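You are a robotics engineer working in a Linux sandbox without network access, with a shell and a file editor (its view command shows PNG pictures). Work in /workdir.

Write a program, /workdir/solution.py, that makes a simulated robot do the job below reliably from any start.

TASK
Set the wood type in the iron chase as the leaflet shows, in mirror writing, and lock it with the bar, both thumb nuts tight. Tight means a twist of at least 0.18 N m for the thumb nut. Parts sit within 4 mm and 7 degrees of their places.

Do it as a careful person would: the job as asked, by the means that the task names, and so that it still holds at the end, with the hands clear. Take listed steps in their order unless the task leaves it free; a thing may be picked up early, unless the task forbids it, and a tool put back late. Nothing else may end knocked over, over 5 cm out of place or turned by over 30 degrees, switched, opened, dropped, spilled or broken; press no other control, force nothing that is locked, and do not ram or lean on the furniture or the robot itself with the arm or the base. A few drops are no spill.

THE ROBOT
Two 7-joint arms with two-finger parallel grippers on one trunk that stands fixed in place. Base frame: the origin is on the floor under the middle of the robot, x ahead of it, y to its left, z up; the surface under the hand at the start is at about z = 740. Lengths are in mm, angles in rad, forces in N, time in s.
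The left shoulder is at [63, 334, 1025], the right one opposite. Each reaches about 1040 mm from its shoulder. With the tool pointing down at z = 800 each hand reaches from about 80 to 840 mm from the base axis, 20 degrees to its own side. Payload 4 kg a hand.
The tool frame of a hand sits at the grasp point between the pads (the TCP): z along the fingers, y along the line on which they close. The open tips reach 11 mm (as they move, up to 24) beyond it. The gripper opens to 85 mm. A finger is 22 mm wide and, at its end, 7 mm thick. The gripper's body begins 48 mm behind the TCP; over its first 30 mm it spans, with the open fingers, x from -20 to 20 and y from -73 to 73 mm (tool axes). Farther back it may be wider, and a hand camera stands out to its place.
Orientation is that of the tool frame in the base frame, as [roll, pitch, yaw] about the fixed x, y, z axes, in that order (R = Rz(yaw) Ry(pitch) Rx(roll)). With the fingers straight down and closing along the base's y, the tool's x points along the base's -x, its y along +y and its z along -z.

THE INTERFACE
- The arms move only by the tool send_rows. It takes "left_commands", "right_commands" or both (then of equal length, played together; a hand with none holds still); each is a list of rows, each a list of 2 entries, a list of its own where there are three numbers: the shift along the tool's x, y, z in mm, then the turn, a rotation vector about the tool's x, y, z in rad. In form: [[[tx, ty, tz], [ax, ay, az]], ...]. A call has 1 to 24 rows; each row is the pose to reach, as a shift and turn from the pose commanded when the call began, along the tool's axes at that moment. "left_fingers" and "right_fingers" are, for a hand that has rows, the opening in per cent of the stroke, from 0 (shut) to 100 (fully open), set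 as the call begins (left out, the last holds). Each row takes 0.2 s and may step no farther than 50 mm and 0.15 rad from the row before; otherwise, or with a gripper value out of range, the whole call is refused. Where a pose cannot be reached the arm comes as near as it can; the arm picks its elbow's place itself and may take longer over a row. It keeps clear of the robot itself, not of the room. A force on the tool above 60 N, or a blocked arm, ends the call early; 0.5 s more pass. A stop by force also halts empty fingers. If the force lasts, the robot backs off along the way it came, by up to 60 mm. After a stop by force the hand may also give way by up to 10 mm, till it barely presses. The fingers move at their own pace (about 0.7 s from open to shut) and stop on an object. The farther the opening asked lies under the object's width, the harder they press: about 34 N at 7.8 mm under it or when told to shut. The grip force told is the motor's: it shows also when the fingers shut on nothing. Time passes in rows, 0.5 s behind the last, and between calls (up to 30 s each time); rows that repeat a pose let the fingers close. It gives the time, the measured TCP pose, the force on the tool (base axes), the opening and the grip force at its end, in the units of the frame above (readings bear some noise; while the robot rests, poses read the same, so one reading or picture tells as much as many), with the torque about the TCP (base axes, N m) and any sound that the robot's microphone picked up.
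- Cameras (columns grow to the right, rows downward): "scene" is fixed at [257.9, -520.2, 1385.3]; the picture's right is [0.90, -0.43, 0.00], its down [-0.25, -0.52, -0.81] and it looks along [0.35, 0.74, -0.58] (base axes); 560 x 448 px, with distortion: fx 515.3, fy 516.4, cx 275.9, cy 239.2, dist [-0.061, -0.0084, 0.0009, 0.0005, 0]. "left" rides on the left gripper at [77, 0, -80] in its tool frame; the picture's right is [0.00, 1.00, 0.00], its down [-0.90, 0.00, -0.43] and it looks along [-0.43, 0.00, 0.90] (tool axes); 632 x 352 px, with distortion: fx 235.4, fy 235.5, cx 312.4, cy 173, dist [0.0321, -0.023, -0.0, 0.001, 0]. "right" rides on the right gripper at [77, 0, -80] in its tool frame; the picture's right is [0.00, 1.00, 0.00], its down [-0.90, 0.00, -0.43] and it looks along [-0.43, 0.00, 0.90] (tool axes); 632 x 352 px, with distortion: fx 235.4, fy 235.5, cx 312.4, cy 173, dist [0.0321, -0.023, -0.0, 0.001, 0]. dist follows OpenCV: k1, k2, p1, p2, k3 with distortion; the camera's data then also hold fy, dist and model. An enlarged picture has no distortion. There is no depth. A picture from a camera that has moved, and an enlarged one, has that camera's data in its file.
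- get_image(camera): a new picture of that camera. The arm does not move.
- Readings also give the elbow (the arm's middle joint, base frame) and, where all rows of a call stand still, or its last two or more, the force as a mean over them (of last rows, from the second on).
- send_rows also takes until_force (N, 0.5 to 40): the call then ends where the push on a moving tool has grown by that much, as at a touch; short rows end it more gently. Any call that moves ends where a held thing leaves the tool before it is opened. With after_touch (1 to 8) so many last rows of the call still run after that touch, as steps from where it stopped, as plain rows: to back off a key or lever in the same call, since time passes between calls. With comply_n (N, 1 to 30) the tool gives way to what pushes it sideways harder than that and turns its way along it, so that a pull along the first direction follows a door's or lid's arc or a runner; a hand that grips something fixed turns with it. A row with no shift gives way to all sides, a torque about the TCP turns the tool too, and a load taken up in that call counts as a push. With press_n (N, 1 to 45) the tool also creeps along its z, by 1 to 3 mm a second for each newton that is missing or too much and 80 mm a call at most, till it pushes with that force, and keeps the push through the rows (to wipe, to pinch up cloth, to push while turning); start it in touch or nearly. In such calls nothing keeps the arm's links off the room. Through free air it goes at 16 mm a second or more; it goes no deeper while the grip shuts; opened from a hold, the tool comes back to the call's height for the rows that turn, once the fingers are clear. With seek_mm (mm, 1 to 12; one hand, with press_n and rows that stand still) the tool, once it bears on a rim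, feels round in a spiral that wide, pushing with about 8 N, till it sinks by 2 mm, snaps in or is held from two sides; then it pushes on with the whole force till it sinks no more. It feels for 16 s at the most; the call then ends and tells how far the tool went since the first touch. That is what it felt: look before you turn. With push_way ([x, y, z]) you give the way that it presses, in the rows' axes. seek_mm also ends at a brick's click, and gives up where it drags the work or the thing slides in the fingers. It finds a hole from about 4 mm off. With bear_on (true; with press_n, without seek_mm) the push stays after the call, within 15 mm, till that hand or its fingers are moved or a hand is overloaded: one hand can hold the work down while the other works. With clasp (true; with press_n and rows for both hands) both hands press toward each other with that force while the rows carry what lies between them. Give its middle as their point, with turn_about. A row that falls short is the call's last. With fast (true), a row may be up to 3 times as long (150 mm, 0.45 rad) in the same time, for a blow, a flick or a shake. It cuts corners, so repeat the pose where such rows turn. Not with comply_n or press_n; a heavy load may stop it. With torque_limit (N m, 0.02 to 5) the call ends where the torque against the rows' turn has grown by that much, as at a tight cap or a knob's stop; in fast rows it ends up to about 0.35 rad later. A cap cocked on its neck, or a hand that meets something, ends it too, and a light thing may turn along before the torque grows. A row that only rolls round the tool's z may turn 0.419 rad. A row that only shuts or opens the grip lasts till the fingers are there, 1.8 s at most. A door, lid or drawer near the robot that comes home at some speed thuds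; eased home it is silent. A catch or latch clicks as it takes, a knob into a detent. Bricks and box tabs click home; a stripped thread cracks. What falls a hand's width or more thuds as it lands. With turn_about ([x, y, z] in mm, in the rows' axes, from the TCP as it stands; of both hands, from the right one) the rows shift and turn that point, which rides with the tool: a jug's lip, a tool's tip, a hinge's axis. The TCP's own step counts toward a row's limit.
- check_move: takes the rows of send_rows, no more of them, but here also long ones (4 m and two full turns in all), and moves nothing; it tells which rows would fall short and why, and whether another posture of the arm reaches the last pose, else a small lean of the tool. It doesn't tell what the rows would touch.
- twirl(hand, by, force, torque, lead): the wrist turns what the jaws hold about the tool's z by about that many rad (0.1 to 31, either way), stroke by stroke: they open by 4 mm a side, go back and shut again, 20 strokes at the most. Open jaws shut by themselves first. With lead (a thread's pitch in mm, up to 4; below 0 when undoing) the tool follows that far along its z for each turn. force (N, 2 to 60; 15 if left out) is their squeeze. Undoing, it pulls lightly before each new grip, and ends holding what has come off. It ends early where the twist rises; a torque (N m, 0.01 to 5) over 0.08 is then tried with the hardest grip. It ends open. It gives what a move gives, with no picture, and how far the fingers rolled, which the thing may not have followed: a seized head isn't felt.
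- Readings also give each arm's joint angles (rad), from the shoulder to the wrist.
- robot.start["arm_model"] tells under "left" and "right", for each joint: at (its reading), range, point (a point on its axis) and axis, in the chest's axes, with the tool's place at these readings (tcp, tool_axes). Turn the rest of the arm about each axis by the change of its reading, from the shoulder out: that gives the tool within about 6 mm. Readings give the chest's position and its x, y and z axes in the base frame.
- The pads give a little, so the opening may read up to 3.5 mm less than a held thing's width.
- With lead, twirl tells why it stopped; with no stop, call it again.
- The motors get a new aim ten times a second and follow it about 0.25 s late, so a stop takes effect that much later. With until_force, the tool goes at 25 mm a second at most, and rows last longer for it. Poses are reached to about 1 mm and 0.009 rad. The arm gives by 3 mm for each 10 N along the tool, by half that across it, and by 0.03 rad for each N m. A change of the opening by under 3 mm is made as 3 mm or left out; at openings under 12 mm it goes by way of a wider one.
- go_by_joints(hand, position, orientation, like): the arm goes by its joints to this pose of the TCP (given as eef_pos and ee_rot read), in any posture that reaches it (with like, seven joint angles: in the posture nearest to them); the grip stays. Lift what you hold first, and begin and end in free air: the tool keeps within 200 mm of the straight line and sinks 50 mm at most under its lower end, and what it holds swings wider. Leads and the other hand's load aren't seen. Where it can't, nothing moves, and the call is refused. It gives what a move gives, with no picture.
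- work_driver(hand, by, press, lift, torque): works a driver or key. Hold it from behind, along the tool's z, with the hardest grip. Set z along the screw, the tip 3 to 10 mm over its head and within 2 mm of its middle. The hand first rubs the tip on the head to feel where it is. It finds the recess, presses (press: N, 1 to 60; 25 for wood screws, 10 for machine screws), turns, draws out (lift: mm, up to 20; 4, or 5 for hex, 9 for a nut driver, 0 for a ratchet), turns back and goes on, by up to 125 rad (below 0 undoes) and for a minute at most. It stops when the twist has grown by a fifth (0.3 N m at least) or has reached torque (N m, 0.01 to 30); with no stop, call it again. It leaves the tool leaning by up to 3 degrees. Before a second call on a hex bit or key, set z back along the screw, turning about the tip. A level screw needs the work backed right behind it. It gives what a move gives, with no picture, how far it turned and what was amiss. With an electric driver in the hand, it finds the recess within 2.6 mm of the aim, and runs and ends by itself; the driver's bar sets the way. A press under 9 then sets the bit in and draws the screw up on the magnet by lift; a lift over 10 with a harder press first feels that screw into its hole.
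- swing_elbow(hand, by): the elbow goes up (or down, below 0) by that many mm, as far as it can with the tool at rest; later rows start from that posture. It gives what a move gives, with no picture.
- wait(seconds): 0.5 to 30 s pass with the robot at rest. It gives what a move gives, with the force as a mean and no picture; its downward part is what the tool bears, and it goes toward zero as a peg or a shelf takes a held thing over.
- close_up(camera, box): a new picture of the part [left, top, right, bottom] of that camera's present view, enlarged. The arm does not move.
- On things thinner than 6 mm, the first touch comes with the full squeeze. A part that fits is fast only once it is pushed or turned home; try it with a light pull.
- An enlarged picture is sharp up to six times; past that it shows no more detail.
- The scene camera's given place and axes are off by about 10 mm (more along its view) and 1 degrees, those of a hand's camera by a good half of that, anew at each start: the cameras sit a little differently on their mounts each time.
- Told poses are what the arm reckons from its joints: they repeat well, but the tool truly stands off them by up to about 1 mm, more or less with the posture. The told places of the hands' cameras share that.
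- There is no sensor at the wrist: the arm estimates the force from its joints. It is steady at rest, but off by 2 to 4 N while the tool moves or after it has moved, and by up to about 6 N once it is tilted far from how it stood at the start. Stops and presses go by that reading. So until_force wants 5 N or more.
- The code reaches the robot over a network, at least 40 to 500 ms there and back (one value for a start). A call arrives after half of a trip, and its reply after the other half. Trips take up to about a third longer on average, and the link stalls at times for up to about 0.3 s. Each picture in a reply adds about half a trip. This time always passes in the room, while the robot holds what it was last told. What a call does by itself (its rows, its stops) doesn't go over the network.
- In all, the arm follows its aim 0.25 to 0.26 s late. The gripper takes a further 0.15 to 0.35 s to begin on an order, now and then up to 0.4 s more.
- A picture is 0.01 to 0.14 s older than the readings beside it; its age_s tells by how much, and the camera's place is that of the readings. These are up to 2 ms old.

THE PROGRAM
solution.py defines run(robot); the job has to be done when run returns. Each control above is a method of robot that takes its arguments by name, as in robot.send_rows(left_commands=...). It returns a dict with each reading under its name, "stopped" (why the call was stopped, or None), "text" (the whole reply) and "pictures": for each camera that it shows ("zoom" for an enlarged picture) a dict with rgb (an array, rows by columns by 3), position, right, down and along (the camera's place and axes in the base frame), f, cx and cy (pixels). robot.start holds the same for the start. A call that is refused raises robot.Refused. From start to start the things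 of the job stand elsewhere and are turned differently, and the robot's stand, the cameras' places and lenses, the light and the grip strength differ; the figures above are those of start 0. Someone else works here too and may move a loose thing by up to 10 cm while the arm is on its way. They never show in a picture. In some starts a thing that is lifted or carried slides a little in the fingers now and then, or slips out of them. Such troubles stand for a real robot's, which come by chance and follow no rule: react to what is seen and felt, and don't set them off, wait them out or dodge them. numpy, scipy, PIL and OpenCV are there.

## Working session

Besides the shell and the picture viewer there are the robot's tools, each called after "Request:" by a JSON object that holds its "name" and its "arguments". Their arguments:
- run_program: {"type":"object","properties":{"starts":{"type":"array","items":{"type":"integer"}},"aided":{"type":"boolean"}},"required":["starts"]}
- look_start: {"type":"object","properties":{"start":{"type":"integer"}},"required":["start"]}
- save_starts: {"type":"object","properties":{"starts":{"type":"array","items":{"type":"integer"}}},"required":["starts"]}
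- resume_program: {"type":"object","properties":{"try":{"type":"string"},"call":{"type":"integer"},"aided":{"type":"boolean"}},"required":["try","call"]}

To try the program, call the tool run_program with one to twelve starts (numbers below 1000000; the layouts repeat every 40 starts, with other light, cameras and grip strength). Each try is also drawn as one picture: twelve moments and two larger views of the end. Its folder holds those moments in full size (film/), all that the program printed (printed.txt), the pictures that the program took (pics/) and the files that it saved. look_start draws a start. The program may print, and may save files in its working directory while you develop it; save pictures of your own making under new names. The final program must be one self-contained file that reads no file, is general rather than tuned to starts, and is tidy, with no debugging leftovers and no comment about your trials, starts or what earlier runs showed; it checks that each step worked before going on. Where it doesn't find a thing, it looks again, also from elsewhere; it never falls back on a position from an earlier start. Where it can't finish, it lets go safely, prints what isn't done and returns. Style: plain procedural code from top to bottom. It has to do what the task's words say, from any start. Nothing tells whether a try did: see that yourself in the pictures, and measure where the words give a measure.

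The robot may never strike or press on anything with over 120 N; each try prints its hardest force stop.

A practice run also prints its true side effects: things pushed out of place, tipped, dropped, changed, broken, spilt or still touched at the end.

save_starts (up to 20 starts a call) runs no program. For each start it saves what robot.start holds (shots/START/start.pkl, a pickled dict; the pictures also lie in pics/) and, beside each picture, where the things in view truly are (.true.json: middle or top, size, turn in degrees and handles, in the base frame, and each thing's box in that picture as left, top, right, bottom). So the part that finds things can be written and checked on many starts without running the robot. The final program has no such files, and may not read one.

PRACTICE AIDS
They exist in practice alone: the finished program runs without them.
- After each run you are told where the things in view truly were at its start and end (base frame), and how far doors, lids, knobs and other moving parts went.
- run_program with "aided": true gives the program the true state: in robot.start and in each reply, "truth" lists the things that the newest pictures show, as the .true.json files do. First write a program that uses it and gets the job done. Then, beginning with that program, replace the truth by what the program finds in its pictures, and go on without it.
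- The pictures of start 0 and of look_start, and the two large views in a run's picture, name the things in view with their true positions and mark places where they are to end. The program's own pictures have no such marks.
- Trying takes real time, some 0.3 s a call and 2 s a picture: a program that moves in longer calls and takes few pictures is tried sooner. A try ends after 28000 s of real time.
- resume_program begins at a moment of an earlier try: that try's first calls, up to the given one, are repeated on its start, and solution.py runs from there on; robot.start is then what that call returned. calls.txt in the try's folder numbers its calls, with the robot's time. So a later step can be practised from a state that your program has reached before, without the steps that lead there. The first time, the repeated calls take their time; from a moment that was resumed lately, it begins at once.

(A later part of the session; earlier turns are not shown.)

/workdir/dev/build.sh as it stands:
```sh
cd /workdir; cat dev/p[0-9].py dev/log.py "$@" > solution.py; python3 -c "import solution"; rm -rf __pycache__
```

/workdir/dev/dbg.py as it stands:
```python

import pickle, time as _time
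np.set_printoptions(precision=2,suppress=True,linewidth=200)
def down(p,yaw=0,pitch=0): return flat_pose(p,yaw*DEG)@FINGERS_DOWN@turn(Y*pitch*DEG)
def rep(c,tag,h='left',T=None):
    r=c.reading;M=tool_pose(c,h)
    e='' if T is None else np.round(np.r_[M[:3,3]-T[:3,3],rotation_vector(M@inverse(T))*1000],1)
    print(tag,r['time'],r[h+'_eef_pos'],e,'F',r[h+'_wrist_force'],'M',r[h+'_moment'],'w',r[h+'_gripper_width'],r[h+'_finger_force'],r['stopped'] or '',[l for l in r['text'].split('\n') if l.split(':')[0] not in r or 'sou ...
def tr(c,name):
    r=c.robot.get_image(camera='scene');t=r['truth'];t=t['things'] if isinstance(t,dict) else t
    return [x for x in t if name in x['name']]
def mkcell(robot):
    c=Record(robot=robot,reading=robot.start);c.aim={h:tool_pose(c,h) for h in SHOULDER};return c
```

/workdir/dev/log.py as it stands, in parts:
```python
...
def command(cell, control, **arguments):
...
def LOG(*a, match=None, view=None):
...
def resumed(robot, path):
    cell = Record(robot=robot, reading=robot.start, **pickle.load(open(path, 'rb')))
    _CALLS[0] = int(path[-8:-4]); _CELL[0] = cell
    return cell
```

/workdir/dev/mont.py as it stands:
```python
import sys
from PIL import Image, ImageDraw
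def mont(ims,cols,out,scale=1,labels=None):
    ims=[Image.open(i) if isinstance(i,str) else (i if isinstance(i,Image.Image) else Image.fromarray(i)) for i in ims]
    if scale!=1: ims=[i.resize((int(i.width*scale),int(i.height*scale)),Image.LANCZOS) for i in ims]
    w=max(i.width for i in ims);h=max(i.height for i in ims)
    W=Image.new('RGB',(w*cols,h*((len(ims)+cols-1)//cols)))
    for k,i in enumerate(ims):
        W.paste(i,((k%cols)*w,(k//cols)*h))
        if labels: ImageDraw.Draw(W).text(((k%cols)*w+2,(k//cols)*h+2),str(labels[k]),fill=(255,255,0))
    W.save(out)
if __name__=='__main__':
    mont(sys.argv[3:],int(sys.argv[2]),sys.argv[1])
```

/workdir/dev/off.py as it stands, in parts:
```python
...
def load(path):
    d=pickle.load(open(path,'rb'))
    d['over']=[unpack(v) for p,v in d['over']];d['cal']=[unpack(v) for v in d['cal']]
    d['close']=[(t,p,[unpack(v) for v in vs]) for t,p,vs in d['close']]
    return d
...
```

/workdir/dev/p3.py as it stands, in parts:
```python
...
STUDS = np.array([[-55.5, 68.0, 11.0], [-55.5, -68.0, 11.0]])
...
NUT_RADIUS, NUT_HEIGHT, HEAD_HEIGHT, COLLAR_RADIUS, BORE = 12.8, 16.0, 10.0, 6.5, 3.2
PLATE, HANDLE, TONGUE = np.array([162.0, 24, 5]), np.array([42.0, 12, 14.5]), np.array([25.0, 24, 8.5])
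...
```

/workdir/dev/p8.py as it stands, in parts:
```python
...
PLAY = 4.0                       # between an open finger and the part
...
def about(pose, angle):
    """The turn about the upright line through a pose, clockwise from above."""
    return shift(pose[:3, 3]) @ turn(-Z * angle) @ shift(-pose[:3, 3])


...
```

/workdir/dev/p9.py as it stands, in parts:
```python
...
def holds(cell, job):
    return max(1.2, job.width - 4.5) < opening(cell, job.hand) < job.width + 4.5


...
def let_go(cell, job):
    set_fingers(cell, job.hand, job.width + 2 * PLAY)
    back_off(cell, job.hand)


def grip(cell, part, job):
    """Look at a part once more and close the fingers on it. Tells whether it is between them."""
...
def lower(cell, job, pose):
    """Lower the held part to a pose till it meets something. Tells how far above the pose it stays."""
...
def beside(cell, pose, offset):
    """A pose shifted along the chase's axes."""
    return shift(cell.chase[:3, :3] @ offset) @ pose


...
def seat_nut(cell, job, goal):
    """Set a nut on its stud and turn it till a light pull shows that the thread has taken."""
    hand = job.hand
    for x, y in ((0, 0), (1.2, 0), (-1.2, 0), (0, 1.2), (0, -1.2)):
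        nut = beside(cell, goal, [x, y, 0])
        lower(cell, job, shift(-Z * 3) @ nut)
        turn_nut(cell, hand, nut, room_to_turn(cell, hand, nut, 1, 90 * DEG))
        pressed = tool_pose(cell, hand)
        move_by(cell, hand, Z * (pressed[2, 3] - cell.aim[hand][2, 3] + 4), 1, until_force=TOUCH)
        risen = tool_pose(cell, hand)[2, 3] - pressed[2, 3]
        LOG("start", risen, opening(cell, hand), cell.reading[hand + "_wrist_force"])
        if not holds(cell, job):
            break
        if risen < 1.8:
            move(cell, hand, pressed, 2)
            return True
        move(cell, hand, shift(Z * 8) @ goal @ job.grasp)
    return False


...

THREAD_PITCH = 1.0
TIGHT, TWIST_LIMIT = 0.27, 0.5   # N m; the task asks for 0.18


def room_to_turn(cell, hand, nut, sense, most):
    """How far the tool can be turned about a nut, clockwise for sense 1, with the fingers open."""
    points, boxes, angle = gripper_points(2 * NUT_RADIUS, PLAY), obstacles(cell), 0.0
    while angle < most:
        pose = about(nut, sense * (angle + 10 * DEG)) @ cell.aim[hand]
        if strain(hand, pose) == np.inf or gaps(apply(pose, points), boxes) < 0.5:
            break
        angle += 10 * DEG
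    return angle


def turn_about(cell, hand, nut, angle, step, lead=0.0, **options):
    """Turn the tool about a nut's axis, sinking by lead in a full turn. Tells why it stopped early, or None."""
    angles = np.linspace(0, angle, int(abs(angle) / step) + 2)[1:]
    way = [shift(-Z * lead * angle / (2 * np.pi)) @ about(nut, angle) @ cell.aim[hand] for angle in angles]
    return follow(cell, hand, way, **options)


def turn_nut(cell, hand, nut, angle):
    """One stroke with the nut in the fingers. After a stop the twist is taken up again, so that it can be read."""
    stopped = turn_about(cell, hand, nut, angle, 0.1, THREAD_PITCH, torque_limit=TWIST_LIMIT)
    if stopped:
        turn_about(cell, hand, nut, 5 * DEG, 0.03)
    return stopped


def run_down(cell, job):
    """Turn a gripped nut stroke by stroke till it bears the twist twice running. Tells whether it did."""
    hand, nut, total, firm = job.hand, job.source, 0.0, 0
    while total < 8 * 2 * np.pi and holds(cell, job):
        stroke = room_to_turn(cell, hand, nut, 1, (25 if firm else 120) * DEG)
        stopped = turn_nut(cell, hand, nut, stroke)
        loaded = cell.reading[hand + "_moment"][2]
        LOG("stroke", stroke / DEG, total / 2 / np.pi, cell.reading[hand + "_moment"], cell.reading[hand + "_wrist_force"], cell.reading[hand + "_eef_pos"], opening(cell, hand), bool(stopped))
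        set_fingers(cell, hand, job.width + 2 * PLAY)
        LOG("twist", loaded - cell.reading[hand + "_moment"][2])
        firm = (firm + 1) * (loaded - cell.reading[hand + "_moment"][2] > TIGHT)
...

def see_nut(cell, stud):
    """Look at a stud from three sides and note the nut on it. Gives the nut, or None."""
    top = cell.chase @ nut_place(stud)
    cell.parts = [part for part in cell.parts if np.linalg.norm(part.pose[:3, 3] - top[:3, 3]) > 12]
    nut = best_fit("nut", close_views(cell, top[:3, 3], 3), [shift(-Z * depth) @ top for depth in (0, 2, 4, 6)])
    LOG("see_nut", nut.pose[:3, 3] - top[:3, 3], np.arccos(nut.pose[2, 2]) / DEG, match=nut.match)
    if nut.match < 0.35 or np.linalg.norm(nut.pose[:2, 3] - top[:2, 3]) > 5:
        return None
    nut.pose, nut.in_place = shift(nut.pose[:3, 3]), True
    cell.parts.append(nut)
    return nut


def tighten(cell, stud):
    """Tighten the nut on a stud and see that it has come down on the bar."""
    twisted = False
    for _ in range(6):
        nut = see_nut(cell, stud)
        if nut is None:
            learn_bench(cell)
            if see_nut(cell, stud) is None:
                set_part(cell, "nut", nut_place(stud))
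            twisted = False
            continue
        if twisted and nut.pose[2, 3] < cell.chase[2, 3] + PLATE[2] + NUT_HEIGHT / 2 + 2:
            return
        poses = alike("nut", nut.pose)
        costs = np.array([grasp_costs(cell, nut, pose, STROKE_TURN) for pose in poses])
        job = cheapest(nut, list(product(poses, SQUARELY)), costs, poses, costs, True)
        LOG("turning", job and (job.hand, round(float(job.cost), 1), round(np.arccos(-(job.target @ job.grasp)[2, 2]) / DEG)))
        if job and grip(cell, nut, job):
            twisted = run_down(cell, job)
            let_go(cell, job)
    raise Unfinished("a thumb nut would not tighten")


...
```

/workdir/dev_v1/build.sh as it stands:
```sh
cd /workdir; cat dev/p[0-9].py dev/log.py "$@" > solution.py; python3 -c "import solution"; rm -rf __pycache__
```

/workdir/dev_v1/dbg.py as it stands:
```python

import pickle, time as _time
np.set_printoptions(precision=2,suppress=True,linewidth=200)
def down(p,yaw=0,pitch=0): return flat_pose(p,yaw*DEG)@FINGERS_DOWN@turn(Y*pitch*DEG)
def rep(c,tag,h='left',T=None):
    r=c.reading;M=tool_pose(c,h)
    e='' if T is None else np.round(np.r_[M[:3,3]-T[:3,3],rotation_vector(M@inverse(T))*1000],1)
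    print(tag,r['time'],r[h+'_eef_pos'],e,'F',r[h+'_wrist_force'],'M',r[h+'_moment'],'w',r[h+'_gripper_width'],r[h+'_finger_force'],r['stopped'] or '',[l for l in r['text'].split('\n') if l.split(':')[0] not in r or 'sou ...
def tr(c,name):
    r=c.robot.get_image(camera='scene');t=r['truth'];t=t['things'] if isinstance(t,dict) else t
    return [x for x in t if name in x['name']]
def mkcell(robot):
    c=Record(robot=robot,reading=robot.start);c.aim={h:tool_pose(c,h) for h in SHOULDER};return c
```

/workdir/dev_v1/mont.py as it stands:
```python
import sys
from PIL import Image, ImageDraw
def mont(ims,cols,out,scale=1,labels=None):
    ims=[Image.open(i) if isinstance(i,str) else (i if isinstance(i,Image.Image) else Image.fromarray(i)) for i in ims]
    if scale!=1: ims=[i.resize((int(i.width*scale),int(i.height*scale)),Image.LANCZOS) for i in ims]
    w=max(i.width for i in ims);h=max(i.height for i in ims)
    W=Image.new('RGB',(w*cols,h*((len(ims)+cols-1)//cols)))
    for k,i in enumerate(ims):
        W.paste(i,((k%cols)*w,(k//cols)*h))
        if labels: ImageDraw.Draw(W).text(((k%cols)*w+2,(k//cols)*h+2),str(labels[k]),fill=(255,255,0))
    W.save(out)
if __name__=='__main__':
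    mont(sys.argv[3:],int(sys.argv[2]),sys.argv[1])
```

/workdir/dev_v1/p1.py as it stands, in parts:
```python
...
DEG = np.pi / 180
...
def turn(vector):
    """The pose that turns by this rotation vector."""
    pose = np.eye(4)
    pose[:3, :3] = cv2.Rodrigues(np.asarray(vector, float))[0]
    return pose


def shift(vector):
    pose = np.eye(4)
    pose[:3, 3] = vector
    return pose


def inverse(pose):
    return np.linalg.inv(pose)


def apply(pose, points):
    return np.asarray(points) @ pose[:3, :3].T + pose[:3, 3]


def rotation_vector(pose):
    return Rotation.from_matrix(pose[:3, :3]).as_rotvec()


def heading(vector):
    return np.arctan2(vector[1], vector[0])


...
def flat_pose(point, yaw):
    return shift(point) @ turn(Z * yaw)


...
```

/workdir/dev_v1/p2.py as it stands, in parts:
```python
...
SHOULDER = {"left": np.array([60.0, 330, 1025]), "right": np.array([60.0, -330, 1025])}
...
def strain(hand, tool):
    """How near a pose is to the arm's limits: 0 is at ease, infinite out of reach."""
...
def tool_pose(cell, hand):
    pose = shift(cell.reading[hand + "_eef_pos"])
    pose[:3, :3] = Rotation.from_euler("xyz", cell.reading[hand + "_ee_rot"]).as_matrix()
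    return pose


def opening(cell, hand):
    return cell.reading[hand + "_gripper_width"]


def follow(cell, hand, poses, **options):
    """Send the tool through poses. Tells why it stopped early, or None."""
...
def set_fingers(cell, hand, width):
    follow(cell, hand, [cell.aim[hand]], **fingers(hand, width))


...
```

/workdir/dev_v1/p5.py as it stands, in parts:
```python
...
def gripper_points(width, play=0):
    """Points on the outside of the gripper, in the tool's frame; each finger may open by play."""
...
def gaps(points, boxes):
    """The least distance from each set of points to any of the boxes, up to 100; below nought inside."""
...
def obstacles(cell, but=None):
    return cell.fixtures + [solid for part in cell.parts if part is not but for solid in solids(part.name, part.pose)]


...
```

```bash
cd /workdir; awk '/set_part bar/{p=1} p' runs/019_start2/log.txt | grep -v "^[0-9]* twist" | cut -c1-170 | head -60; awk '/set_part bar/{p=1} p' runs/019_start2/log.txt | grep twist | awk '{printf "%s ", $3}'; echo; grep -c "" runs/019_start2/log.txt; tail -32 runs/019_start2/log.txt | cut -c1-170
```

```text
565 == set_part bar call 357  
565 plan bar bar [481.84  80.89 761.32] ('left', True, 3.2, 42.0, 0)  
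569 pick bar left [ 0.08 -0.03  0.03] m0.59 #57
580 grip bar [0.43 0.12 0.05] [-0.02 -0.98 -0.18] m0.64 #58
580 chase [-0.   -0.45  0.  ] 0.01 m0.95 #59
585 lower [-0.26 -0.18  2.02] [-1.1, 1.5, 4.4] None  
589 sits bar [0.08 0.72 0.02] [2.18 0.21 0.13] m0.37 #60
589 == set_part nut call 373  
589 plan nut nut [ 648.64 -118.67  757.57] ('left', True, 3.0, 25.6, 10)  
597 pick nut left [-0.07  0.   -0.06] m0.67 #61
607 grip nut [-0.04  0.16  0.27] [0.04 1.1  0.01] m0.73 #62
607 chase [-1.04 -0.15  0.  ] 0.03 m0.82 #63
610 lower [-0.19 -1.9   4.18] [-2.4, -0.2, 1.8] stopped in row 9 (left hand): the force on the tool changed by as much as was asked; the commanded pose now lies on the ro
617 start 0.10 23.50 [5.2, -6.8, -6.7]  
622 sits nut [ 0.52 -0.35 -0.28] [ 0.28 -0.19 -0.17] m0.87 #64
622 == set_part nut call 393  
622 plan nut nut [752.54 169.35 757.23] ('left', True, 3.1, 25.6, 0)  
626 pick nut left [-0.06 -0.03 -0.07] m0.86 #65
636 grip nut [1.65 0.05 0.93] [ 0.03  0.1  -0.  ] m0.73 #66
636 chase [-0.55 -0.15  0.  ] -0.05 m0.90 #67
640 lower [0.85 1.23 3.4 ] [-1.2, 1.1, 6.3] None  
646 start 0.10 23.50 [1.1, -2.2, 0.4]  
650 sits nut [ 0.84 -0.11 -0.45] [ 0.72  0.36 -0.19] m0.86 #68
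650 == tighten [-55.5  68.   11. ] call 412  
657 see_nut [ 0.33 -1.6   0.89] 0.93 m0.61 
657 turning ('left', 2.6, 0)  
661 pick nut left [ 0.24  0.21 -0.04] m0.78 #69
671 stroke 120.00 0.00 [-0.04, 0.07, -0.11] [4.5, -1.7, 0.6] [703.9, 117.6, 806.0] 23.50 False  
683 stroke 120.00 0.33 [0.04, 0.09, -0.17] [5.4, -2.6, 1.6] [704.0, 117.6, 806.1] 25.20 False  
695 stroke 120.00 0.67 [0.09, -0.03, -0.05] [7.1, -0.6, 0.5] [704.5, 119.3, 805.7] 23.50 False  
706 stroke 120.00 1.00 [0.08, 0.01, -0.22] [3.5, -3.5, -1.0] [703.3, 117.4, 805.6] 25.20 False  
720 stroke 120.00 1.33 [0.08, -0.09, -0.04] [2.6, -1.7, 1.7] [703.4, 118.2, 805.3] 25.20 False  
732 stroke 120.00 1.67 [-0.21, 0.01, -0.11] [2.4, -0.6, 1.5] [703.0, 117.7, 805.0] 23.50 False  
744 stroke 120.00 2.00 [-0.1, -0.18, -0.17] [1.1, -1.9, 1.5] [702.7, 117.2, 804.1] 25.20 False  
755 stroke 120.00 2.33 [0.09, 0.19, -0.18] [3.0, -1.8, 1.1] [702.8, 118.0, 804.3] 25.20 False  
766 stroke 120.00 2.67 [0.23, 0.11, -0.14] [2.1, -2.4, -0.3] [702.8, 118.1, 804.3] 23.50 False  
778 stroke 120.00 3.00 [0.02, 0.22, -0.09] [2.9, -2.6, 0.4] [702.2, 117.5, 803.7] 25.20 False  
789 stroke 120.00 3.33 [0.1, 0.1, -0.1] [2.4, -1.5, -0.2] [702.3, 117.8, 803.5] 25.20 False  
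800 stroke 120.00 3.67 [0.09, 0.2, -0.14] [2.9, -1.8, 0.8] [702.1, 117.5, 802.8] 23.50 False  
812 stroke 120.00 4.00 [-0.14, 0.24, -0.19] [-0.1, -1.8, -0.2] [701.9, 117.4, 803.0] 25.20 False  
823 stroke 120.00 4.33 [-0.13, 0.18, -0.17] [-0.2, 0.2, 0.1] [702.3, 117.8, 802.2] 25.50 False  
835 stroke 120.00 4.67 [0.07, 0.09, -0.21] [0.2, -0.5, 1.1] [702.1, 117.5, 802.0] 23.50 False  
848 stroke 120.00 5.00 [0.43, 0.41, 0.06] [3.9, -1.1, 0.5] [701.8, 117.3, 802.2] 25.50 False  
861 stroke 120.00 5.33 [0.13, 0.14, -0.27] [3.6, 0.5, 0.6] [701.9, 117.5, 801.7] 25.50 False  
875 stroke 120.00 5.67 [0.03, 0.14, -0.3] [3.3, 1.9, 0.3] [702.5, 118.2, 801.1] 25.50 False  
889 stroke 120.00 6.00 [0.18, 0.22, -0.09] [3.6, 0.0, 0.1] [701.9, 117.1, 801.2] 25.50 False  
899 stroke 120.00 6.33 [0.0, 0.4, 0.19] [0.7, 0.1, 0.5] [701.8, 117.5, 800.7] 25.50 True  
912 stroke 120.00 6.67 [0.17, -0.05, 0.01] [-0.6, -0.4, 0.5] [701.8, 117.6, 800.2] 25.50 False  
924 stroke 120.00 7.00 [0.16, 0.16, 0.1] [-0.6, -0.4, 0.4] [701.9, 117.2, 800.1] 25.20 False  
937 stroke 120.00 7.33 [0.03, 0.14, 0.05] [0.4, 0.7, 1.2] [701.4, 117.7, 799.9] 25.20 False  
952 stroke 120.00 7.67 [-0.14, 0.12, -0.02] [0.8, 0.6, -1.1] [701.4, 117.7, 798.3] 25.20 False  
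965 stroke 120.00 8.00 [0.18, 0.5, 0.1] [1.7, -0.4, 0.7] [701.2, 117.4, 797.9] 25.20 False  
980 see_nut [-0.11  0.42 -5.26] 0.44 m0.73 
980 turning ('left', 2.9, 0)  
985 pick nut left [-0.38  0.13 -0.02] m0.84 #70
993 stroke 90.00 0.00 [0.21, 0.06, -0.21] [3.2, -3.0, 0.5] [702.2, 117.2, 800.1] 25.20 False  
1006 stroke 120.00 0.25 [0.03, 0.2, -0.07] [1.1, -2.9, 1.3] [702.4, 117.3, 798.7] 25.20 False  
1020 stroke 120.00 0.58 [-0.28, -0.01, -0.05] [2.5, -1.8, 2.5] [701.9, 117.4, 800.1] 25.50 False  
1034 stroke 120.00 0.92 [0.14, 0.1, -0.12] [0.1, -3.5, -0.3] [701.4, 117.5, 798.5] 25.50 False  
1047 stroke 120.00 1.25 [0.21, 0.06, -0.15] [2.5, -3.3, 0.6] [702.2, 117.6, 798.4] 25.50 False  
0.02 0.16 0.03 0.04 -0.02 -0.01 -0.10 -0.05 0.02 -0.24 -0.06 -0.10 0.00 0.00 0.08 0.16 -0.23 -0.23 0.02 0.21 0.15 0.21 0.22 0.15 0.17 0.05 0.24 0.04 0.11 -0.12 0.24 0.00 0.20 0.14 0.21 0.04 0.14 0.32 0.24 0.33 0.34 0.13 -0.01 0.13 -0.01 0.01 0.02 0.00 0.00 0.00 0.04 -0.03 0.06 0.02 -0.03 -0.02 0.11 0.29 0.23 0.24 0.40 0.14 0.23 0.25 0.23 0.21 0.31 -0.03 -0.02 -0.01 0.00 0.02 0.04 0.25 0.22 0.32 0.07 0.26 0.19 -0.13 0.33 0.13 0.35 0.14 0.08 0.19 0.25 0.34 0.20 0.25 0.05 0.05 -0.09 -0.31 0.23 -0.06 0.02 0.09 0.10 0.08 0.08 0.09 0.29 0.07 0.10 0.35 0.39 
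386
1800 twist 0.08  
1803 stroke 0.00 7.75 [-0.09, 0.45, 0.11] [1.1, 0.5, 1.2] [566.3, 119.4, 796.5] 25.20 False  
1804 twist 0.09  
1807 stroke 0.00 7.83 [-0.08, 0.44, 0.07] [1.2, 0.5, 1.0] [566.4, 119.4, 796.6] 25.20 False  
1808 twist 0.29  
1811 stroke 0.00 7.92 [-0.05, 0.04, -0.14] [0.4, 0.1, 0.0] [566.4, 119.4, 796.5] 25.20 False  
1812 twist 0.07  
1821 see_nut [-0.81  2.4  -5.1 ] 0.12 m0.69 
1821 turning ('left', 2.8, 0)  
1825 pick nut left [ 0.09  0.33 -0.04] m0.91 #73
1834 stroke 90.00 0.00 [-0.33, 0.24, -0.13] [1.0, 0.4, 1.6] [565.6, 119.2, 801.3] 25.50 False  
1835 twist 0.10  
1842 stroke 120.00 0.25 [0.17, 0.13, 0.02] [-0.1, -0.8, 2.3] [566.1, 119.9, 800.8] 24.40 True  
1843 twist 0.35  
1848 stroke 30.00 0.58 [-0.01, 0.33, 0.06] [0.8, 0.0, 3.4] [566.2, 119.7, 801.2] 24.40 False  
1849 twist 0.39  
1857 see_nut [-0.55  2.12 -4.44] 0.58 m0.71 
1859 chase [-1.16 -1.54  0.  ] -0.88 m0.73 #74
1859 sits T [-0.33 -0.44 -0.04] [-0.06  0.07 -0.16] m0.42 #75
1859 sits H [-0.18  0.52  0.13] [-2.39  1.17 -0.13] m0.67 #76
1859 sits A [ 0.09 -0.01  0.66] [ 2.21 -0.2  -0.29] m0.70 #77
1859 sits N [0.11 0.26 0.43] [-1.72 -1.03 -0.2 ] m0.73 #78
1859 sits K [ 0.08 -0.26  1.34] [ 2.01  0.69 -0.12] m0.77 #79
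1859 sits Y [-0.11 -0.72  0.18] [-2.76 -0.83 -0.42] m0.67 #80
1859 sits O [0.22 0.56 0.27] [ 2.86  0.17 -0.43] m0.64 #81
1859 sits U [-0.26 -0.76  0.19] [-0.96  0.11 -0.28] m0.59 #82
1859 sits red leaf [-0.54 -1.01  1.58] [-3.14 -1.39 -0.44] m0.73 #83
1859 sits green leaf [-0.17 -0.29  0.65] [-2.81 -0.46  0.65] m0.76 #84
1864 chase [0.64 0.52 0.  ] -0.17 m0.63 #85
1864 sits T [-0.28  0.05  0.84] [ 2.15 -1.2   0.74] m0.53 #86
1864 sits H [-0.15  0.1  -0.29] [-2.4   1.45  0.39] m0.50 #87
1864 sits A [0.22 0.1  0.07] [ 2.44 -1.95 -0.05] m0.47 #88
```

```bash
cd /workdir; export OMP_NUM_THREADS=1; cat > dev/t5.py <<'EOF'
exec(open('/workdir/dev/off.py').read())
import json
for s in range(30):
    f=glob.glob('/workdir/shots/%d/**/*scene*.true.json'%s,recursive=True)
    if not f: continue
    t=json.load(open(f[0])); t=t if isinstance(t,list) else t.get('things',t)
    st=pickle.load(open('/workdir/shots/%d/start.pkl'%s,'rb'))
    c=[x for x in t if 'chase' in x['name']]
    if not c: print(s,'no chase');continue
    c=c[0]
    if s==0:print(c, [k for k in st if 'chest' in k])
    P=flat_pose(c['middle'],c['turn']*DEG if 'turn' in c else c['turned']*DEG)
    out=[]
    for u in STUDS:
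        p=apply(P,u);p[2]=803+309.5
        out.append(np.round([p[0],p[1],min(np.linalg.norm(p-SHOULDER[h]) for h in SHOULDER)]))
    print(s,np.round(c['middle']),round(heading(P[:3,0])/DEG),*out,st['chest position'])
EOF
python3 dev/t5.py 2>&1 | tail -34; grep -n "tighten\|see_nut" runs/019_start2/log.txt; awk '$2>=883 && $2<=915' runs/019_start2/calls.txt | tr '\n' ';'
```

```text
{'name': 'iron chase', 'centre': [633.0, 72.0, 763.0], 'size': [168.0, 168.0, 29.0], 'yaw': -90.0, 'tilt': 0, 'foot_top_z': [749.0, 778.0], 'box': [262, 258, 387, 349]} ['chest position', 'chest axes']
Traceback (most recent call last):
  File "/workdir/dev/t5.py", line 12, in <module>
    P=flat_pose(c['middle'],c['turn']*DEG if 'turn' in c else c['turned']*DEG)
                ~^^^^^^^^^^
KeyError: 'middle'
139:650 == tighten [-55.5  68.   11. ] call 412  
140:657 see_nut [ 0.33 -1.6   0.89] 0.93 m0.61 
193:980 see_nut [-0.11  0.42 -5.26] 0.44 m0.73 
228:1185 see_nut [-1.08  0.43 -4.52] 0.81 m0.75 
229:1185 == tighten [-55.5 -68.   11. ] call 648  
230:1190 see_nut [-0.84  1.22  0.38] 0.38 m0.72 
285:1504 see_nut [-1.05  1.53 -4.17] 0.34 m0.75 
362:1821 see_nut [-0.81  2.4  -5.1 ] 0.12 m0.69 
371:1857 see_nut [-0.55  2.12 -4.44] 0.58 m0.71 
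515 888.4 s send_rows;516 889.2 s send_rows;517 890.4 s send_rows;518 894.1 s send_rows;519 896.0 s send_rows;520 898.0 s send_rows;521 899.2 s send_rows;522 900.8 s send_rows;523 904.4 s send_rows;524 905.6 s send_rows;525 911.0 s send_rows;526 911.7 s send_rows;527 912.9 s send_rows;
```

```bash
cd /workdir; export OMP_NUM_THREADS=1; sed -i "s/c\['middle'\]/c['centre']/g; s/c\['turn'\]\*DEG if 'turn' in c else c\['turned'\]\*DEG/c['yaw']*DEG/" dev/t5.py; python3 dev/t5.py 2>&1 | tail -30
```

```text
0 [633.  72. 763.] -90 [701. 128. 678.] [565. 128. 551.] [-0.0, 0.1, 1024.8]
1 [685. 160. 763.] -90 [753. 216. 708.] [617. 216. 575.] [-0.1, -0.1, 1024.9]
2 [635.  60. 763.] -90 [703. 116. 683.] [567. 116. 557.] [0.1, -0.1, 1024.8]
3 [635.  60. 763.] -90 [703. 116. 683.] [567. 116. 557.] [0.1, -0.0, 1025.0]
4 [689.  94. 763.] 176 [740.  22. 751.] [749. 158. 716.] [0.0, 0.1, 1024.8]
5 [635.  60. 763.] -90 [703. 116. 683.] [567. 116. 557.] [-0.0, -0.2, 1024.8]
6 [635.  60. 763.] -90 [703. 116. 683.] [567. 116. 557.] [0.1, -0.0, 1024.8]
7 [635.  60. 763.] -90 [703. 116. 683.] [567. 116. 557.] [-0.1, 0.1, 1024.8]
8 [635.  60. 763.] -90 [703. 116. 683.] [567. 116. 557.] [-0.1, 0.1, 1024.8]
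9 [635.  60. 763.] -90 [703. 116. 683.] [567. 116. 557.] [0.0, -0.1, 1024.8]
10 [699.  61. 763.] 100 [642.  -5. 672.] [776.  18. 785.] [-0.1, -0.1, 1024.9]
11 [689.  63. 763.] 14 [619. 116. 605.] [652. -16. 675.] [-0.1, -0.0, 1024.8]
12 [609.  78. 763.] 90 [541.  23. 578.] [677.  22. 695.] [-0.1, -0.2, 1024.8]
13 [676.  65. 763.] -176 [736.   1. 757.] [727. 137. 700.] [0.1, 0.1, 1024.8]
14 [635. 160. 763.] -90 [703. 216. 659.] [567. 216. 527.] [0.0, -0.1, 1024.7]
15 [702.  73. 763.] 89 [633.  19. 658.] [769.  16. 780.] [0.2, -0.1, 1024.8]
16 [635.  60. 763.] -90 [703. 116. 683.] [567. 116. 557.] [0.0, 0.1, 1024.8]
17 [635.  60. 763.] -90 [703. 116. 683.] [567. 116. 557.] [0.2, -0.1, 1024.9]
18 [635.  60. 763.] -90 [703. 116. 683.] [567. 116. 557.] [0.2, -0.3, 1024.8]
19 [635.  60. 763.] -90 [703. 116. 683.] [567. 116. 557.] [0.0, -0.1, 1024.7]
20 [635.  60. 763.] -90 [703. 116. 683.] [567. 116. 557.] [0.1, -0.1, 1024.7]
21 [635.  60. 763.] -90 [703. 116. 683.] [567. 116. 557.] [-0.2, 0.1, 1024.8]
22 [635.  60. 763.] -90 [703. 116. 683.] [567. 116. 557.] [0.1, 0.1, 1024.7]
23 [645.  81. 763.] -88 [711. 139. 684.] [575. 134. 558.] [0.1, -0.0, 1024.8]
24 [635.  60. 763.] -90 [703. 116. 683.] [567. 116. 557.] [-0.2, 0.2, 1024.8]
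25 [635.  60. 763.] -90 [703. 116. 683.] [567. 116. 557.] [0.1, 0.2, 1024.8]
26 [685.  60. 763.] -90 [753. 116. 731.] [617. 116. 603.] [-0.1, 0.0, 1024.7]
27 [635.  60. 763.] -90 [703. 116. 683.] [567. 116. 557.] [0.0, 0.1, 1024.8]
28 [635.  60. 763.] -90 [703. 116. 683.] [567. 116. 557.] [0.2, 0.0, 1024.7]
29 [712.  72. 763.] -6 [664. 145. 638.] [650.  10. 677.] [0.1, -0.1, 1024.8]
```

```bash
cd /workdir; awk '$2>=845 && $2<=883' runs/019_start2/calls.txt | tr '\n' ';'; cat > dev/x_tw.py <<'EOF'

def run(robot):
    cell = resumed(robot, '/workdir/runs/019_start2/cell0412.pkl')
    hand = 'left'
    cell.aim[hand] = tool_pose(cell, hand)
    def truth(tag):
        r = robot.get_image(camera='left')
        n = min([t for t in r['truth'] if 'thumb nut' in t['name']], key=lambda t: abs(t['centre'][0] - 703))
        print(tag, n['centre'], n['yaw'], 'M', cell.reading['left_moment'], 'w', opening(cell, hand), 'j7 %.0f' % (cell.reading['left_joint angles'][6] / DEG), {k: v for k, v in n.items() if k not in ('name', 'centre', 'yaw', 'box', 'size', 'tilt', 'foot_top_z')} if tag == 'start' else '')
        return n
    n = truth('start')
    set_fingers(cell, hand, 34)
    for tq in (0.05, 0.1, 0.15, 0.18, 0.22, 0.26, 0.3, 0.35, 0.4, 0.5):
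        t0 = cell.reading['time']
        r = command(cell, 'twirl', hand=hand, by=12 if tq == 0.05 else 3, lead=1, torque=tq)
        print('   ', '%.0f s' % (r['time'] - t0), [l for l in r['text'].split('\n') if 'roll' in l or 'twist' in l])
        truth('twirl %.2f' % tq)
EOF
sh dev/build.sh dev/x_tw.py
```

```text
500 847.6 s send_rows;501 848.3 s send_rows;502 850.2 s send_rows;503 853.9 s send_rows;504 855.1 s send_rows;505 860.4 s send_rows;506 861.2 s send_rows;507 863.1 s send_rows;508 866.7 s send_rows;509 867.9 s send_rows;510 873.7 s send_rows;511 875.2 s send_rows;512 877.1 s send_rows;513 880.7 s send_rows;514 881.9 s send_rows;
```

Request:
{"name": "resume_program", "arguments": {"try": "019_start2", "call": 504, "aided": true}}

```text
start 2: the program ran to its end; ended at 1045 s after 22 calls; force stops 0; side effects: none; picture: runs/020_start2/film.png
truly, at the start (base frame, mm): iron chase middle [635.0, 60.0, 763.0], turned -90.0 degrees; letter t block middle [528.0, 374.0, 752.0], turned -100.0 degrees; letter h block middle [365.0, 29.0, 752.0], turned 99.0 degrees; letter a block middle [577.0, 276.0, 761.0], turned 127.0 degrees; letter n block middle [484.0, -104.0, 761.0], turned -139.0 degrees; letter k block middle [684.0, 254.0, 761.0], turned -79.0 degrees; red leaf block middle [748.0, 306.0, 752.0], turned -159.0 degrees; letter y block middle [760.0, -138.0, 761.0], turned 61.0 degrees; letter o block middle [772.0, -48.0, 761.0], turned 19.0 degrees; letter u block middle [498.0, 230.0, 761.0], turned -105.0 degrees; green leaf block middle [694.0, -112.0, 761.0], turned 112.0 degrees; locking bar middle [482.0, 81.0, 763.0], turned -158.0 degrees; thumb nut middle [753.0, 169.0, 757.0], turned -102.0 degrees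; thumb nut middle [649.0, -119.0, 757.0], turned -175.0 degrees; blue project board middle [625.0, 60.0, 744.0], turned -90.0 degrees; yellow leaf blotter middle [527.0, -263.0, 763.0], turned -90.0 degrees
truly, at the end (base frame, mm): iron chase middle [634.0, 62.0, 763.0], turned -90.0 degrees; letter t block middle [658.0, 4.0, 769.0], turned -90.0 degrees; letter h block middle [657.0, 25.0, 769.0], turned 90.0 degrees; letter a block middle [658.0, 48.0, 769.0], turned -90.0 degrees; letter n block middle [657.0, 71.0, 769.0], turned -90.0 degrees; letter k block middle [657.0, 93.0, 769.0], turned -90.0 degrees; red leaf block middle [610.0, 6.0, 769.0], turned -90.0 degrees; letter y block middle [610.0, 28.0, 769.0], turned -90.0 degrees; letter o block middle [610.0, 50.0, 769.0], turned -90.0 degrees; letter u block middle [609.0, 70.0, 769.0], turned -90.0 degrees; green leaf block middle [610.0, 92.0, 769.0], turned -90.0 degrees; locking bar middle [633.0, 118.0, 772.0], turned -90.0 degrees; thumb nut middle [566.0, 117.0, 785.0], turned -158.0 degrees; thumb nut middle [702.0, 117.0, 780.0], turned 98.0 degrees; blue project board middle [624.0, 61.0, 744.0], turned -90.0 degrees; type leaflet middle [916.0, 73.0, 873.0], turned -88.0 degrees
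start [702.0, 118.0, 780.0] 103.0 M [0.27, 0.45, -0.07] w 24.9 j7 -18 {}
    12 s ['fingers rolled: 0.017', 'stopped: the twist at the wrist rose to the torque asked for']
twirl 0.05 [702.0, 118.0, 780.0] 103.0 M [-0.04, 0.19, -0.15] w 38.1 j7 -9 
    12 s ['fingers rolled: 0.0', 'stopped: the twist at the wrist rose to the torque asked for']
twirl 0.10 [702.0, 118.0, 780.0] 103.0 M [-0.17, 0.01, 0.06] w 36.1 j7 -9 
    12 s ['fingers rolled: 0.017', 'stopped: the twist at the wrist rose to the torque asked for']
twirl 0.15 [702.0, 118.0, 780.0] 103.0 M [0.09, 0.27, -0.1] w 36.1 j7 -8 
    12 s ['fingers rolled: 0.0', 'stopped: the twist at the wrist rose to the torque asked for']
twirl 0.18 [702.0, 118.0, 780.0] 103.0 M [-0.36, -0.03, -0.26] w 36.1 j7 -8 
    12 s ['fingers rolled: 0.017', 'stopped: the twist at the wrist rose to the torque asked for']
twirl 0.22 [702.0, 118.0, 780.0] 103.0 M [0.19, -0.05, -0.25] w 36.1 j7 -7 
    17 s ['fingers rolled: 3.002']
twirl 0.26 [702.0, 117.0, 780.0] 102.0 M [0.11, 0.15, -0.04] w 36.1 j7 152 
    37 s ['fingers rolled: 2.531', 'stopped: the twist at the wrist rose to the torque asked for']
twirl 0.30 [702.0, 117.0, 780.0] 101.0 M [0.31, 0.15, -0.17] w 38.1 j7 37 
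    19 s ['fingers rolled: 3.002']
twirl 0.35 [702.0, 117.0, 780.0] 100.0 M [-0.03, -0.09, -0.14] w 36.7 j7 86 
    29 s ['fingers rolled: 3.002']
twirl 0.40 [702.0, 117.0, 780.0] 99.0 M [-0.01, 0.35, 0.03] w 37.5 j7 144 
    27 s ['fingers rolled: 3.002']
twirl 0.50 [702.0, 117.0, 780.0] 98.0 M [0.14, 0.39, -0.11] w 39.2 j7 81
```

```bash
cd /workdir; sed -i 's/for tq in (0.05, 0.1, .*/for tq in (0.02, 0.04, 0.06, 0.08, 0.1, 0.12, 0.15, 0.18, 0.2, 0.22, 0.25, 0.3):/; s/by=12 if tq == 0.05 else 3/by=12 if tq == 0.02 else 3/' dev/x_tw.py; sh dev/build.sh dev/x_tw.py; ls runs | head -20 | tr '\n' ' '; grep -h -i "twirl\|twist\|yaw" runs/0[01][0-4]*/printed.txt | cut -c1-200 | head -40
```

```text
002_start1 004_start0 005_start0 006_start0 007_start0 008_start0 009_start0 010_start0 011_start0 012_start0 013_start0 014_start26 014_start6 015_start27 015_start8 016_start1 016_start14 016_start17 016_start21 016_start26 twirl 141.4 [565.4, 129.0, 804.4] [    0.4    -1.     -1.8   -11.1     4.6 -2574. ] F [1.9, 2.4, -0.8] M [-0.45, 0.27, 0.03] w 36.0 0.2  []
twirl 198.7 [565.4, 129.0, 802.5] [    0.4    -1.     -3.7   -10.     15.6 -2003. ] F [2.3, 1.2, -0.2] M [-0.12, 0.34, 0.01] w 36.0 0.1  []
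twirl 259.8 [565.5, 129.1, 801.6] [   0.5   -0.9   -4.6   -6.6    6.7 -913. ] F [0.0, 2.5, 0.9] M [-0.23, -0.01, 0.0] w 36.0 0.1 the twist at the wrist rose to the torque asked for []
twirl 271.4 [565.7, 129.0, 801.6] [   0.8   -1.    -4.6   -0.9    6.3 -962. ] F [1.8, 2.4, 0.1] M [-0.27, 0.31, -0.02] w 36.0 0.0 the twist at the wrist rose to the torque asked for []
twirl0.25 271.5 [565.5, 129.0, 801.8]  F [1.3, 2.9, -0.2] M [-0.31, 0.27, 0.01] w 36.0 0.0 the twist at the wrist rose to the torque asked for []
twirl0.3 283.4 [565.5, 128.8, 801.9]  F [0.0, 1.8, 0.3] M [-0.31, 0.11, 0.11] w 36.0 0.1 the twist at the wrist rose to the torque asked for []
twirl0.35 295.0 [565.5, 128.9, 801.9]  F [1.3, -0.4, 0.6] M [0.06, 0.28, -0.05] w 36.0 0.1 the twist at the wrist rose to the torque asked for []
twirl0.45 303.9 [565.3, 129.2, 802.0]  F [0.9, 1.1, -1.4] M [-0.06, 0.2, -0.07] w 36.5 0.0  []
twirl0.6 327.3 [565.8, 129.3, 802.0]  F [0.2, -0.3, -0.8] M [0.09, 0.0, 0.05] w 38.4 0.0  []
twirl0.8 357.8 [565.3, 129.4, 802.6]  F [0.9, 3.3, 0.0] M [-0.48, 0.14, -0.05] w 38.4 0.1  []
twirl1.2 372.9 [565.2, 129.6, 802.7]  F [1.7, 2.3, -0.1] M [-0.41, 0.37, -0.11] w 37.1 0.0  []
{'name': 'thumb nut', 'centre': [528.0, -1.0, 757.0], 'size': [26.0, 26.0, 16.0], 'yaw': 165.0, 'tilt': 0, 'foot_top_z': [749.0, 765.0]}
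```

Request:
{"name": "resume_program", "arguments": {"try": "019_start2", "call": 494, "aided": true}}

```text
start 2: the program ran to its end; ended at 980 s after 26 calls; force stops 0; side effects: none; picture: runs/021_start2/film.png
truly, at the start (base frame, mm): iron chase middle [635.0, 60.0, 763.0], turned -90.0 degrees; letter t block middle [528.0, 374.0, 752.0], turned -100.0 degrees; letter h block middle [365.0, 29.0, 752.0], turned 99.0 degrees; letter a block middle [577.0, 276.0, 761.0], turned 127.0 degrees; letter n block middle [484.0, -104.0, 761.0], turned -139.0 degrees; letter k block middle [684.0, 254.0, 761.0], turned -79.0 degrees; red leaf block middle [748.0, 306.0, 752.0], turned -159.0 degrees; letter y block middle [760.0, -138.0, 761.0], turned 61.0 degrees; letter o block middle [772.0, -48.0, 761.0], turned 19.0 degrees; letter u block middle [498.0, 230.0, 761.0], turned -105.0 degrees; green leaf block middle [694.0, -112.0, 761.0], turned 112.0 degrees; locking bar middle [482.0, 81.0, 763.0], turned -158.0 degrees; thumb nut middle [753.0, 169.0, 757.0], turned -102.0 degrees; thumb nut middle [649.0, -119.0, 757.0], turned -175.0 degrees; blue project board middle [625.0, 60.0, 744.0], turned -90.0 degrees; yellow leaf blotter middle [527.0, -263.0, 763.0], turned -90.0 degrees
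truly, at the end (base frame, mm): iron chase middle [634.0, 62.0, 763.0], turned -90.0 degrees; letter t block middle [658.0, 4.0, 769.0], turned -90.0 degrees; letter h block middle [658.0, 25.0, 769.0], turned 90.0 degrees; letter a block middle [658.0, 48.0, 769.0], turned -90.0 degrees; letter n block middle [657.0, 71.0, 769.0], turned -90.0 degrees; letter k block middle [657.0, 93.0, 769.0], turned -90.0 degrees; red leaf block middle [610.0, 6.0, 769.0], turned -90.0 degrees; letter y block middle [610.0, 28.0, 769.0], turned -90.0 degrees; letter o block middle [610.0, 50.0, 769.0], turned -90.0 degrees; letter u block middle [609.0, 70.0, 769.0], turned -90.0 degrees; green leaf block middle [610.0, 92.0, 769.0], turned -89.0 degrees; locking bar middle [633.0, 118.0, 772.0], turned -90.0 degrees; thumb nut middle [566.0, 117.0, 785.0], turned -157.0 degrees; thumb nut middle [702.0, 118.0, 780.0], turned 105.0 degrees; blue project board middle [624.0, 61.0, 744.0], turned -90.0 degrees; type leaflet middle [916.0, 73.0, 873.0], turned -88.0 degrees
start [702.0, 118.0, 780.0] -114.0 M [0.1, 0.14, -0.17] w 23.5 j7 -17 {}
    12 s ['fingers rolled: 0.035', 'stopped: the twist at the wrist rose to the torque asked for']
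twirl 0.02 [702.0, 118.0, 780.0] -115.0 M [-0.01, 0.34, -0.04] w 36.1 j7 -15 
    18 s ['fingers rolled: 1.763', 'stopped: the twist at the wrist rose to the torque asked for']
twirl 0.04 [702.0, 118.0, 780.0] 138.0 M [0.06, 0.16, -0.18] w 36.4 j7 28 
    12 s ['fingers rolled: 0.035', 'stopped: the twist at the wrist rose to the torque asked for']
twirl 0.06 [702.0, 118.0, 780.0] 134.0 M [0.06, 0.15, -0.28] w 38.4 j7 31 
    13 s ['fingers rolled: 0.227', 'stopped: the twist at the wrist rose to the torque asked for']
twirl 0.08 [702.0, 118.0, 780.0] 133.0 M [-0.07, 0.37, -0.16] w 39.2 j7 45 
    12 s ['fingers rolled: 0.035', 'stopped: the twist at the wrist rose to the torque asked for']
twirl 0.10 [702.0, 118.0, 780.0] 124.0 M [0.23, 0.13, -0.26] w 36.1 j7 54 
    12 s ['fingers rolled: 0.035', 'stopped: the twist at the wrist rose to the torque asked for']
twirl 0.12 [702.0, 118.0, 780.0] 120.0 M [0.15, 0.28, -0.06] w 36.1 j7 58 
    12 s ['fingers rolled: 0.035', 'stopped: the twist at the wrist rose to the torque asked for']
twirl 0.15 [702.0, 118.0, 780.0] 117.0 M [0.27, 0.01, -0.15] w 36.1 j7 61 
    12 s ['fingers rolled: 0.035', 'stopped: the twist at the wrist rose to the torque asked for']
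twirl 0.18 [702.0, 118.0, 780.0] 114.0 M [0.02, 0.19, 0.09] w 36.1 j7 64 
    12 s ['fingers rolled: 0.035', 'stopped: the twist at the wrist rose to the torque asked for']
twirl 0.20 [702.0, 118.0, 780.0] 112.0 M [0.02, 0.18, 0.05] w 36.1 j7 66 
    12 s ['fingers rolled: 0.035', 'stopped: the twist at the wrist rose to the torque asked for']
twirl 0.22 [702.0, 118.0, 780.0] 108.0 M [0.2, 0.4, -0.31] w 36.1 j7 69 
    12 s ['fingers rolled: 0.017', 'stopped: the twist at the wrist rose to the torque asked for']
twirl 0.25 [702.0, 118.0, 780.0] 105.0 M [0.08, 0.03, -0.2] w 36.1 j7 72 
    12 s ['fingers rolled: 0.035', 'stopped: the twist at the wrist rose to the torque asked for']
twirl 0.30 [702.0, 118.0, 780.0] 105.0 M [-0.15, -0.08, -0.11] w 36.1 j7 74
```

```bash
cd /workdir; tail -22 runs/019_start2/log.txt | cut -c1-120; python3 - <<'EOF'
s = open('/workdir/dev/p9.py').read()
a = s.index('THREAD_PITCH = 1.0'); b = s.index('def see_nut')
s = s[:a] + '''THREAD_PITCH = 1.0
TIGHT, TWIST_LIMIT = 0.21, 0.5   # N m; the task asks for 0.18
SPARE_TURNS = 1.3                # more than the nut's height calls for; the pads slip once it is down


def room_to_turn(cell, hand, nut, sense, most):
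    """How far the tool can be turned about a nut, clockwise for sense 1, with the fingers open."""
    points, boxes, angle = gripper_points(2 * NUT_RADIUS, PLAY), obstacles(cell), 0.0
    while angle < most:
        pose = about(nut, sense * (angle + 10 * DEG)) @ cell.aim[hand]
        if strain(hand, pose) == np.inf or gaps(apply(pose, points), boxes) < 0.5:
            break
        angle += 10 * DEG
    return angle


def turn_about(cell, hand, nut, sense, most, lead=0.0, **options):
    """Turn the tool about a nut's axis as far as there is room, sinking by lead in a full turn. Gives the angle."""
    start, room = cell.aim[hand], room_to_turn(cell, hand, nut, sense, most)
    angles = sense * np.linspace(0, room, int(room / 0.13) + 2)[1:]
    follow(cell, hand, [shift(-Z * lead * angle / (2 * np.pi)) @ about(nut, angle) @ start for angle in angles], **options)
    return np.linalg.norm(rotation_vector(inverse(start) @ cell.aim[hand]))


def turns_left(cell, nut):
    return (nut[2, 3] - NUT_HEIGHT / 2 - cell.chase[2, 3] - PLATE[2]) / THREAD_PITCH


def run_down(cell, job):
    """Turn a gripped nut down stroke by stroke and let it go. Tells whether it then bears the twist."""
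    hand, nut = job.hand, job.source
    left = (max(0, turns_left(cell, nut)) + SPARE_TURNS) * 2 * np.pi
    while left > 0 and holds(cell, job):
        turned = turn_about(cell, hand, nut, 1, 140 * DEG, THREAD_PITCH, torque_limit=TWIST_LIMIT)
        LOG("stroke", turned / DEG, left / 2 / np.pi, cell.reading[hand + "_wrist_force"], cell.reading[hand + "_eef_pos"], opening(cell, hand), cell.reading[hand + "_finger_force"], bool(cell.reading["stopped"]))
        left -= max(turned, 30 * DEG)
        set_fingers(cell, hand, job.width + 2 * PLAY)
        turn_about(cell, hand, nut, -1, (140 if left > 0 else 60) * DEG)
        set_fingers(cell, hand, 0)
    stopped = holds(cell, job) and command(cell, "twirl", hand=hand, by=0.6, lead=THREAD_PITCH, torque=TIGHT)["stopped"]
    LOG("twirl", stopped, [l for l in cell.reading["text"].split("\\n") if "rolled" in l])
    cell.aim[hand] = tool_pose(cell, hand)
    let_go(cell, job)
    return "torque asked" in str(stopped)


''' + s[b:]
s = s.replace('''        if twisted and nut.pose[2, 3] < cell.chase[2, 3] + PLATE[2] + NUT_HEIGHT / 2 + 2:''', '''        if twisted and turns_left(cell, nut.pose) < 1.8:''')
s = s.replace('''        if job and grip(cell, nut, job):
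            twisted = run_down(cell, job)
            let_go(cell, job)
''', '''        twisted = job and grip(cell, nut, job) and run_down(cell, job)
''')
s = s.replace('''        nut = beside(cell, goal, [x, y, 0])
        lower(cell, job, shift(-Z * 3) @ nut)
        turn_nut(cell, hand, nut, room_to_turn(cell, hand, nut, 1, 90 * DEG))
''', '''        lower(cell, job, beside(cell, goal, [x, y, -2.5]))
        turn_about(cell, hand, tool_pose(cell, hand) @ inverse(job.grasp), 1, 90 * DEG, THREAD_PITCH, torque_limit=TWIST_LIMIT)
''')
open('/workdir/dev/p9.py', 'w').write(s)
EOF
sh dev/build.sh
```

```text
1834 stroke 90.00 0.00 [-0.33, 0.24, -0.13] [1.0, 0.4, 1.6] [565.6, 119.2, 801.3] 25.50 False  
1835 twist 0.10  
1842 stroke 120.00 0.25 [0.17, 0.13, 0.02] [-0.1, -0.8, 2.3] [566.1, 119.9, 800.8] 24.40 True  
1843 twist 0.35  
1848 stroke 30.00 0.58 [-0.01, 0.33, 0.06] [0.8, 0.0, 3.4] [566.2, 119.7, 801.2] 24.40 False  
1849 twist 0.39  
1857 see_nut [-0.55  2.12 -4.44] 0.58 m0.71 
1859 chase [-1.16 -1.54  0.  ] -0.88 m0.73 #74
1859 sits T [-0.33 -0.44 -0.04] [-0.06  0.07 -0.16] m0.42 #75
1859 sits H [-0.18  0.52  0.13] [-2.39  1.17 -0.13] m0.67 #76
1859 sits A [ 0.09 -0.01  0.66] [ 2.21 -0.2  -0.29] m0.70 #77
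1859 sits N [0.11 0.26 0.43] [-1.72 -1.03 -0.2 ] m0.73 #78
1859 sits K [ 0.08 -0.26  1.34] [ 2.01  0.69 -0.12] m0.77 #79
1859 sits Y [-0.11 -0.72  0.18] [-2.76 -0.83 -0.42] m0.67 #80
1859 sits O [0.22 0.56 0.27] [ 2.86  0.17 -0.43] m0.64 #81
1859 sits U [-0.26 -0.76  0.19] [-0.96  0.11 -0.28] m0.59 #82
1859 sits red leaf [-0.54 -1.01  1.58] [-3.14 -1.39 -0.44] m0.73 #83
1859 sits green leaf [-0.17 -0.29  0.65] [-2.81 -0.46  0.65] m0.76 #84
1864 chase [0.64 0.52 0.  ] -0.17 m0.63 #85
1864 sits T [-0.28  0.05  0.84] [ 2.15 -1.2   0.74] m0.53 #86
1864 sits H [-0.15  0.1  -0.29] [-2.4   1.45  0.39] m0.50 #87
1864 sits A [0.22 0.1  0.07] [ 2.44 -1.95 -0.05] m0.47 #88
```

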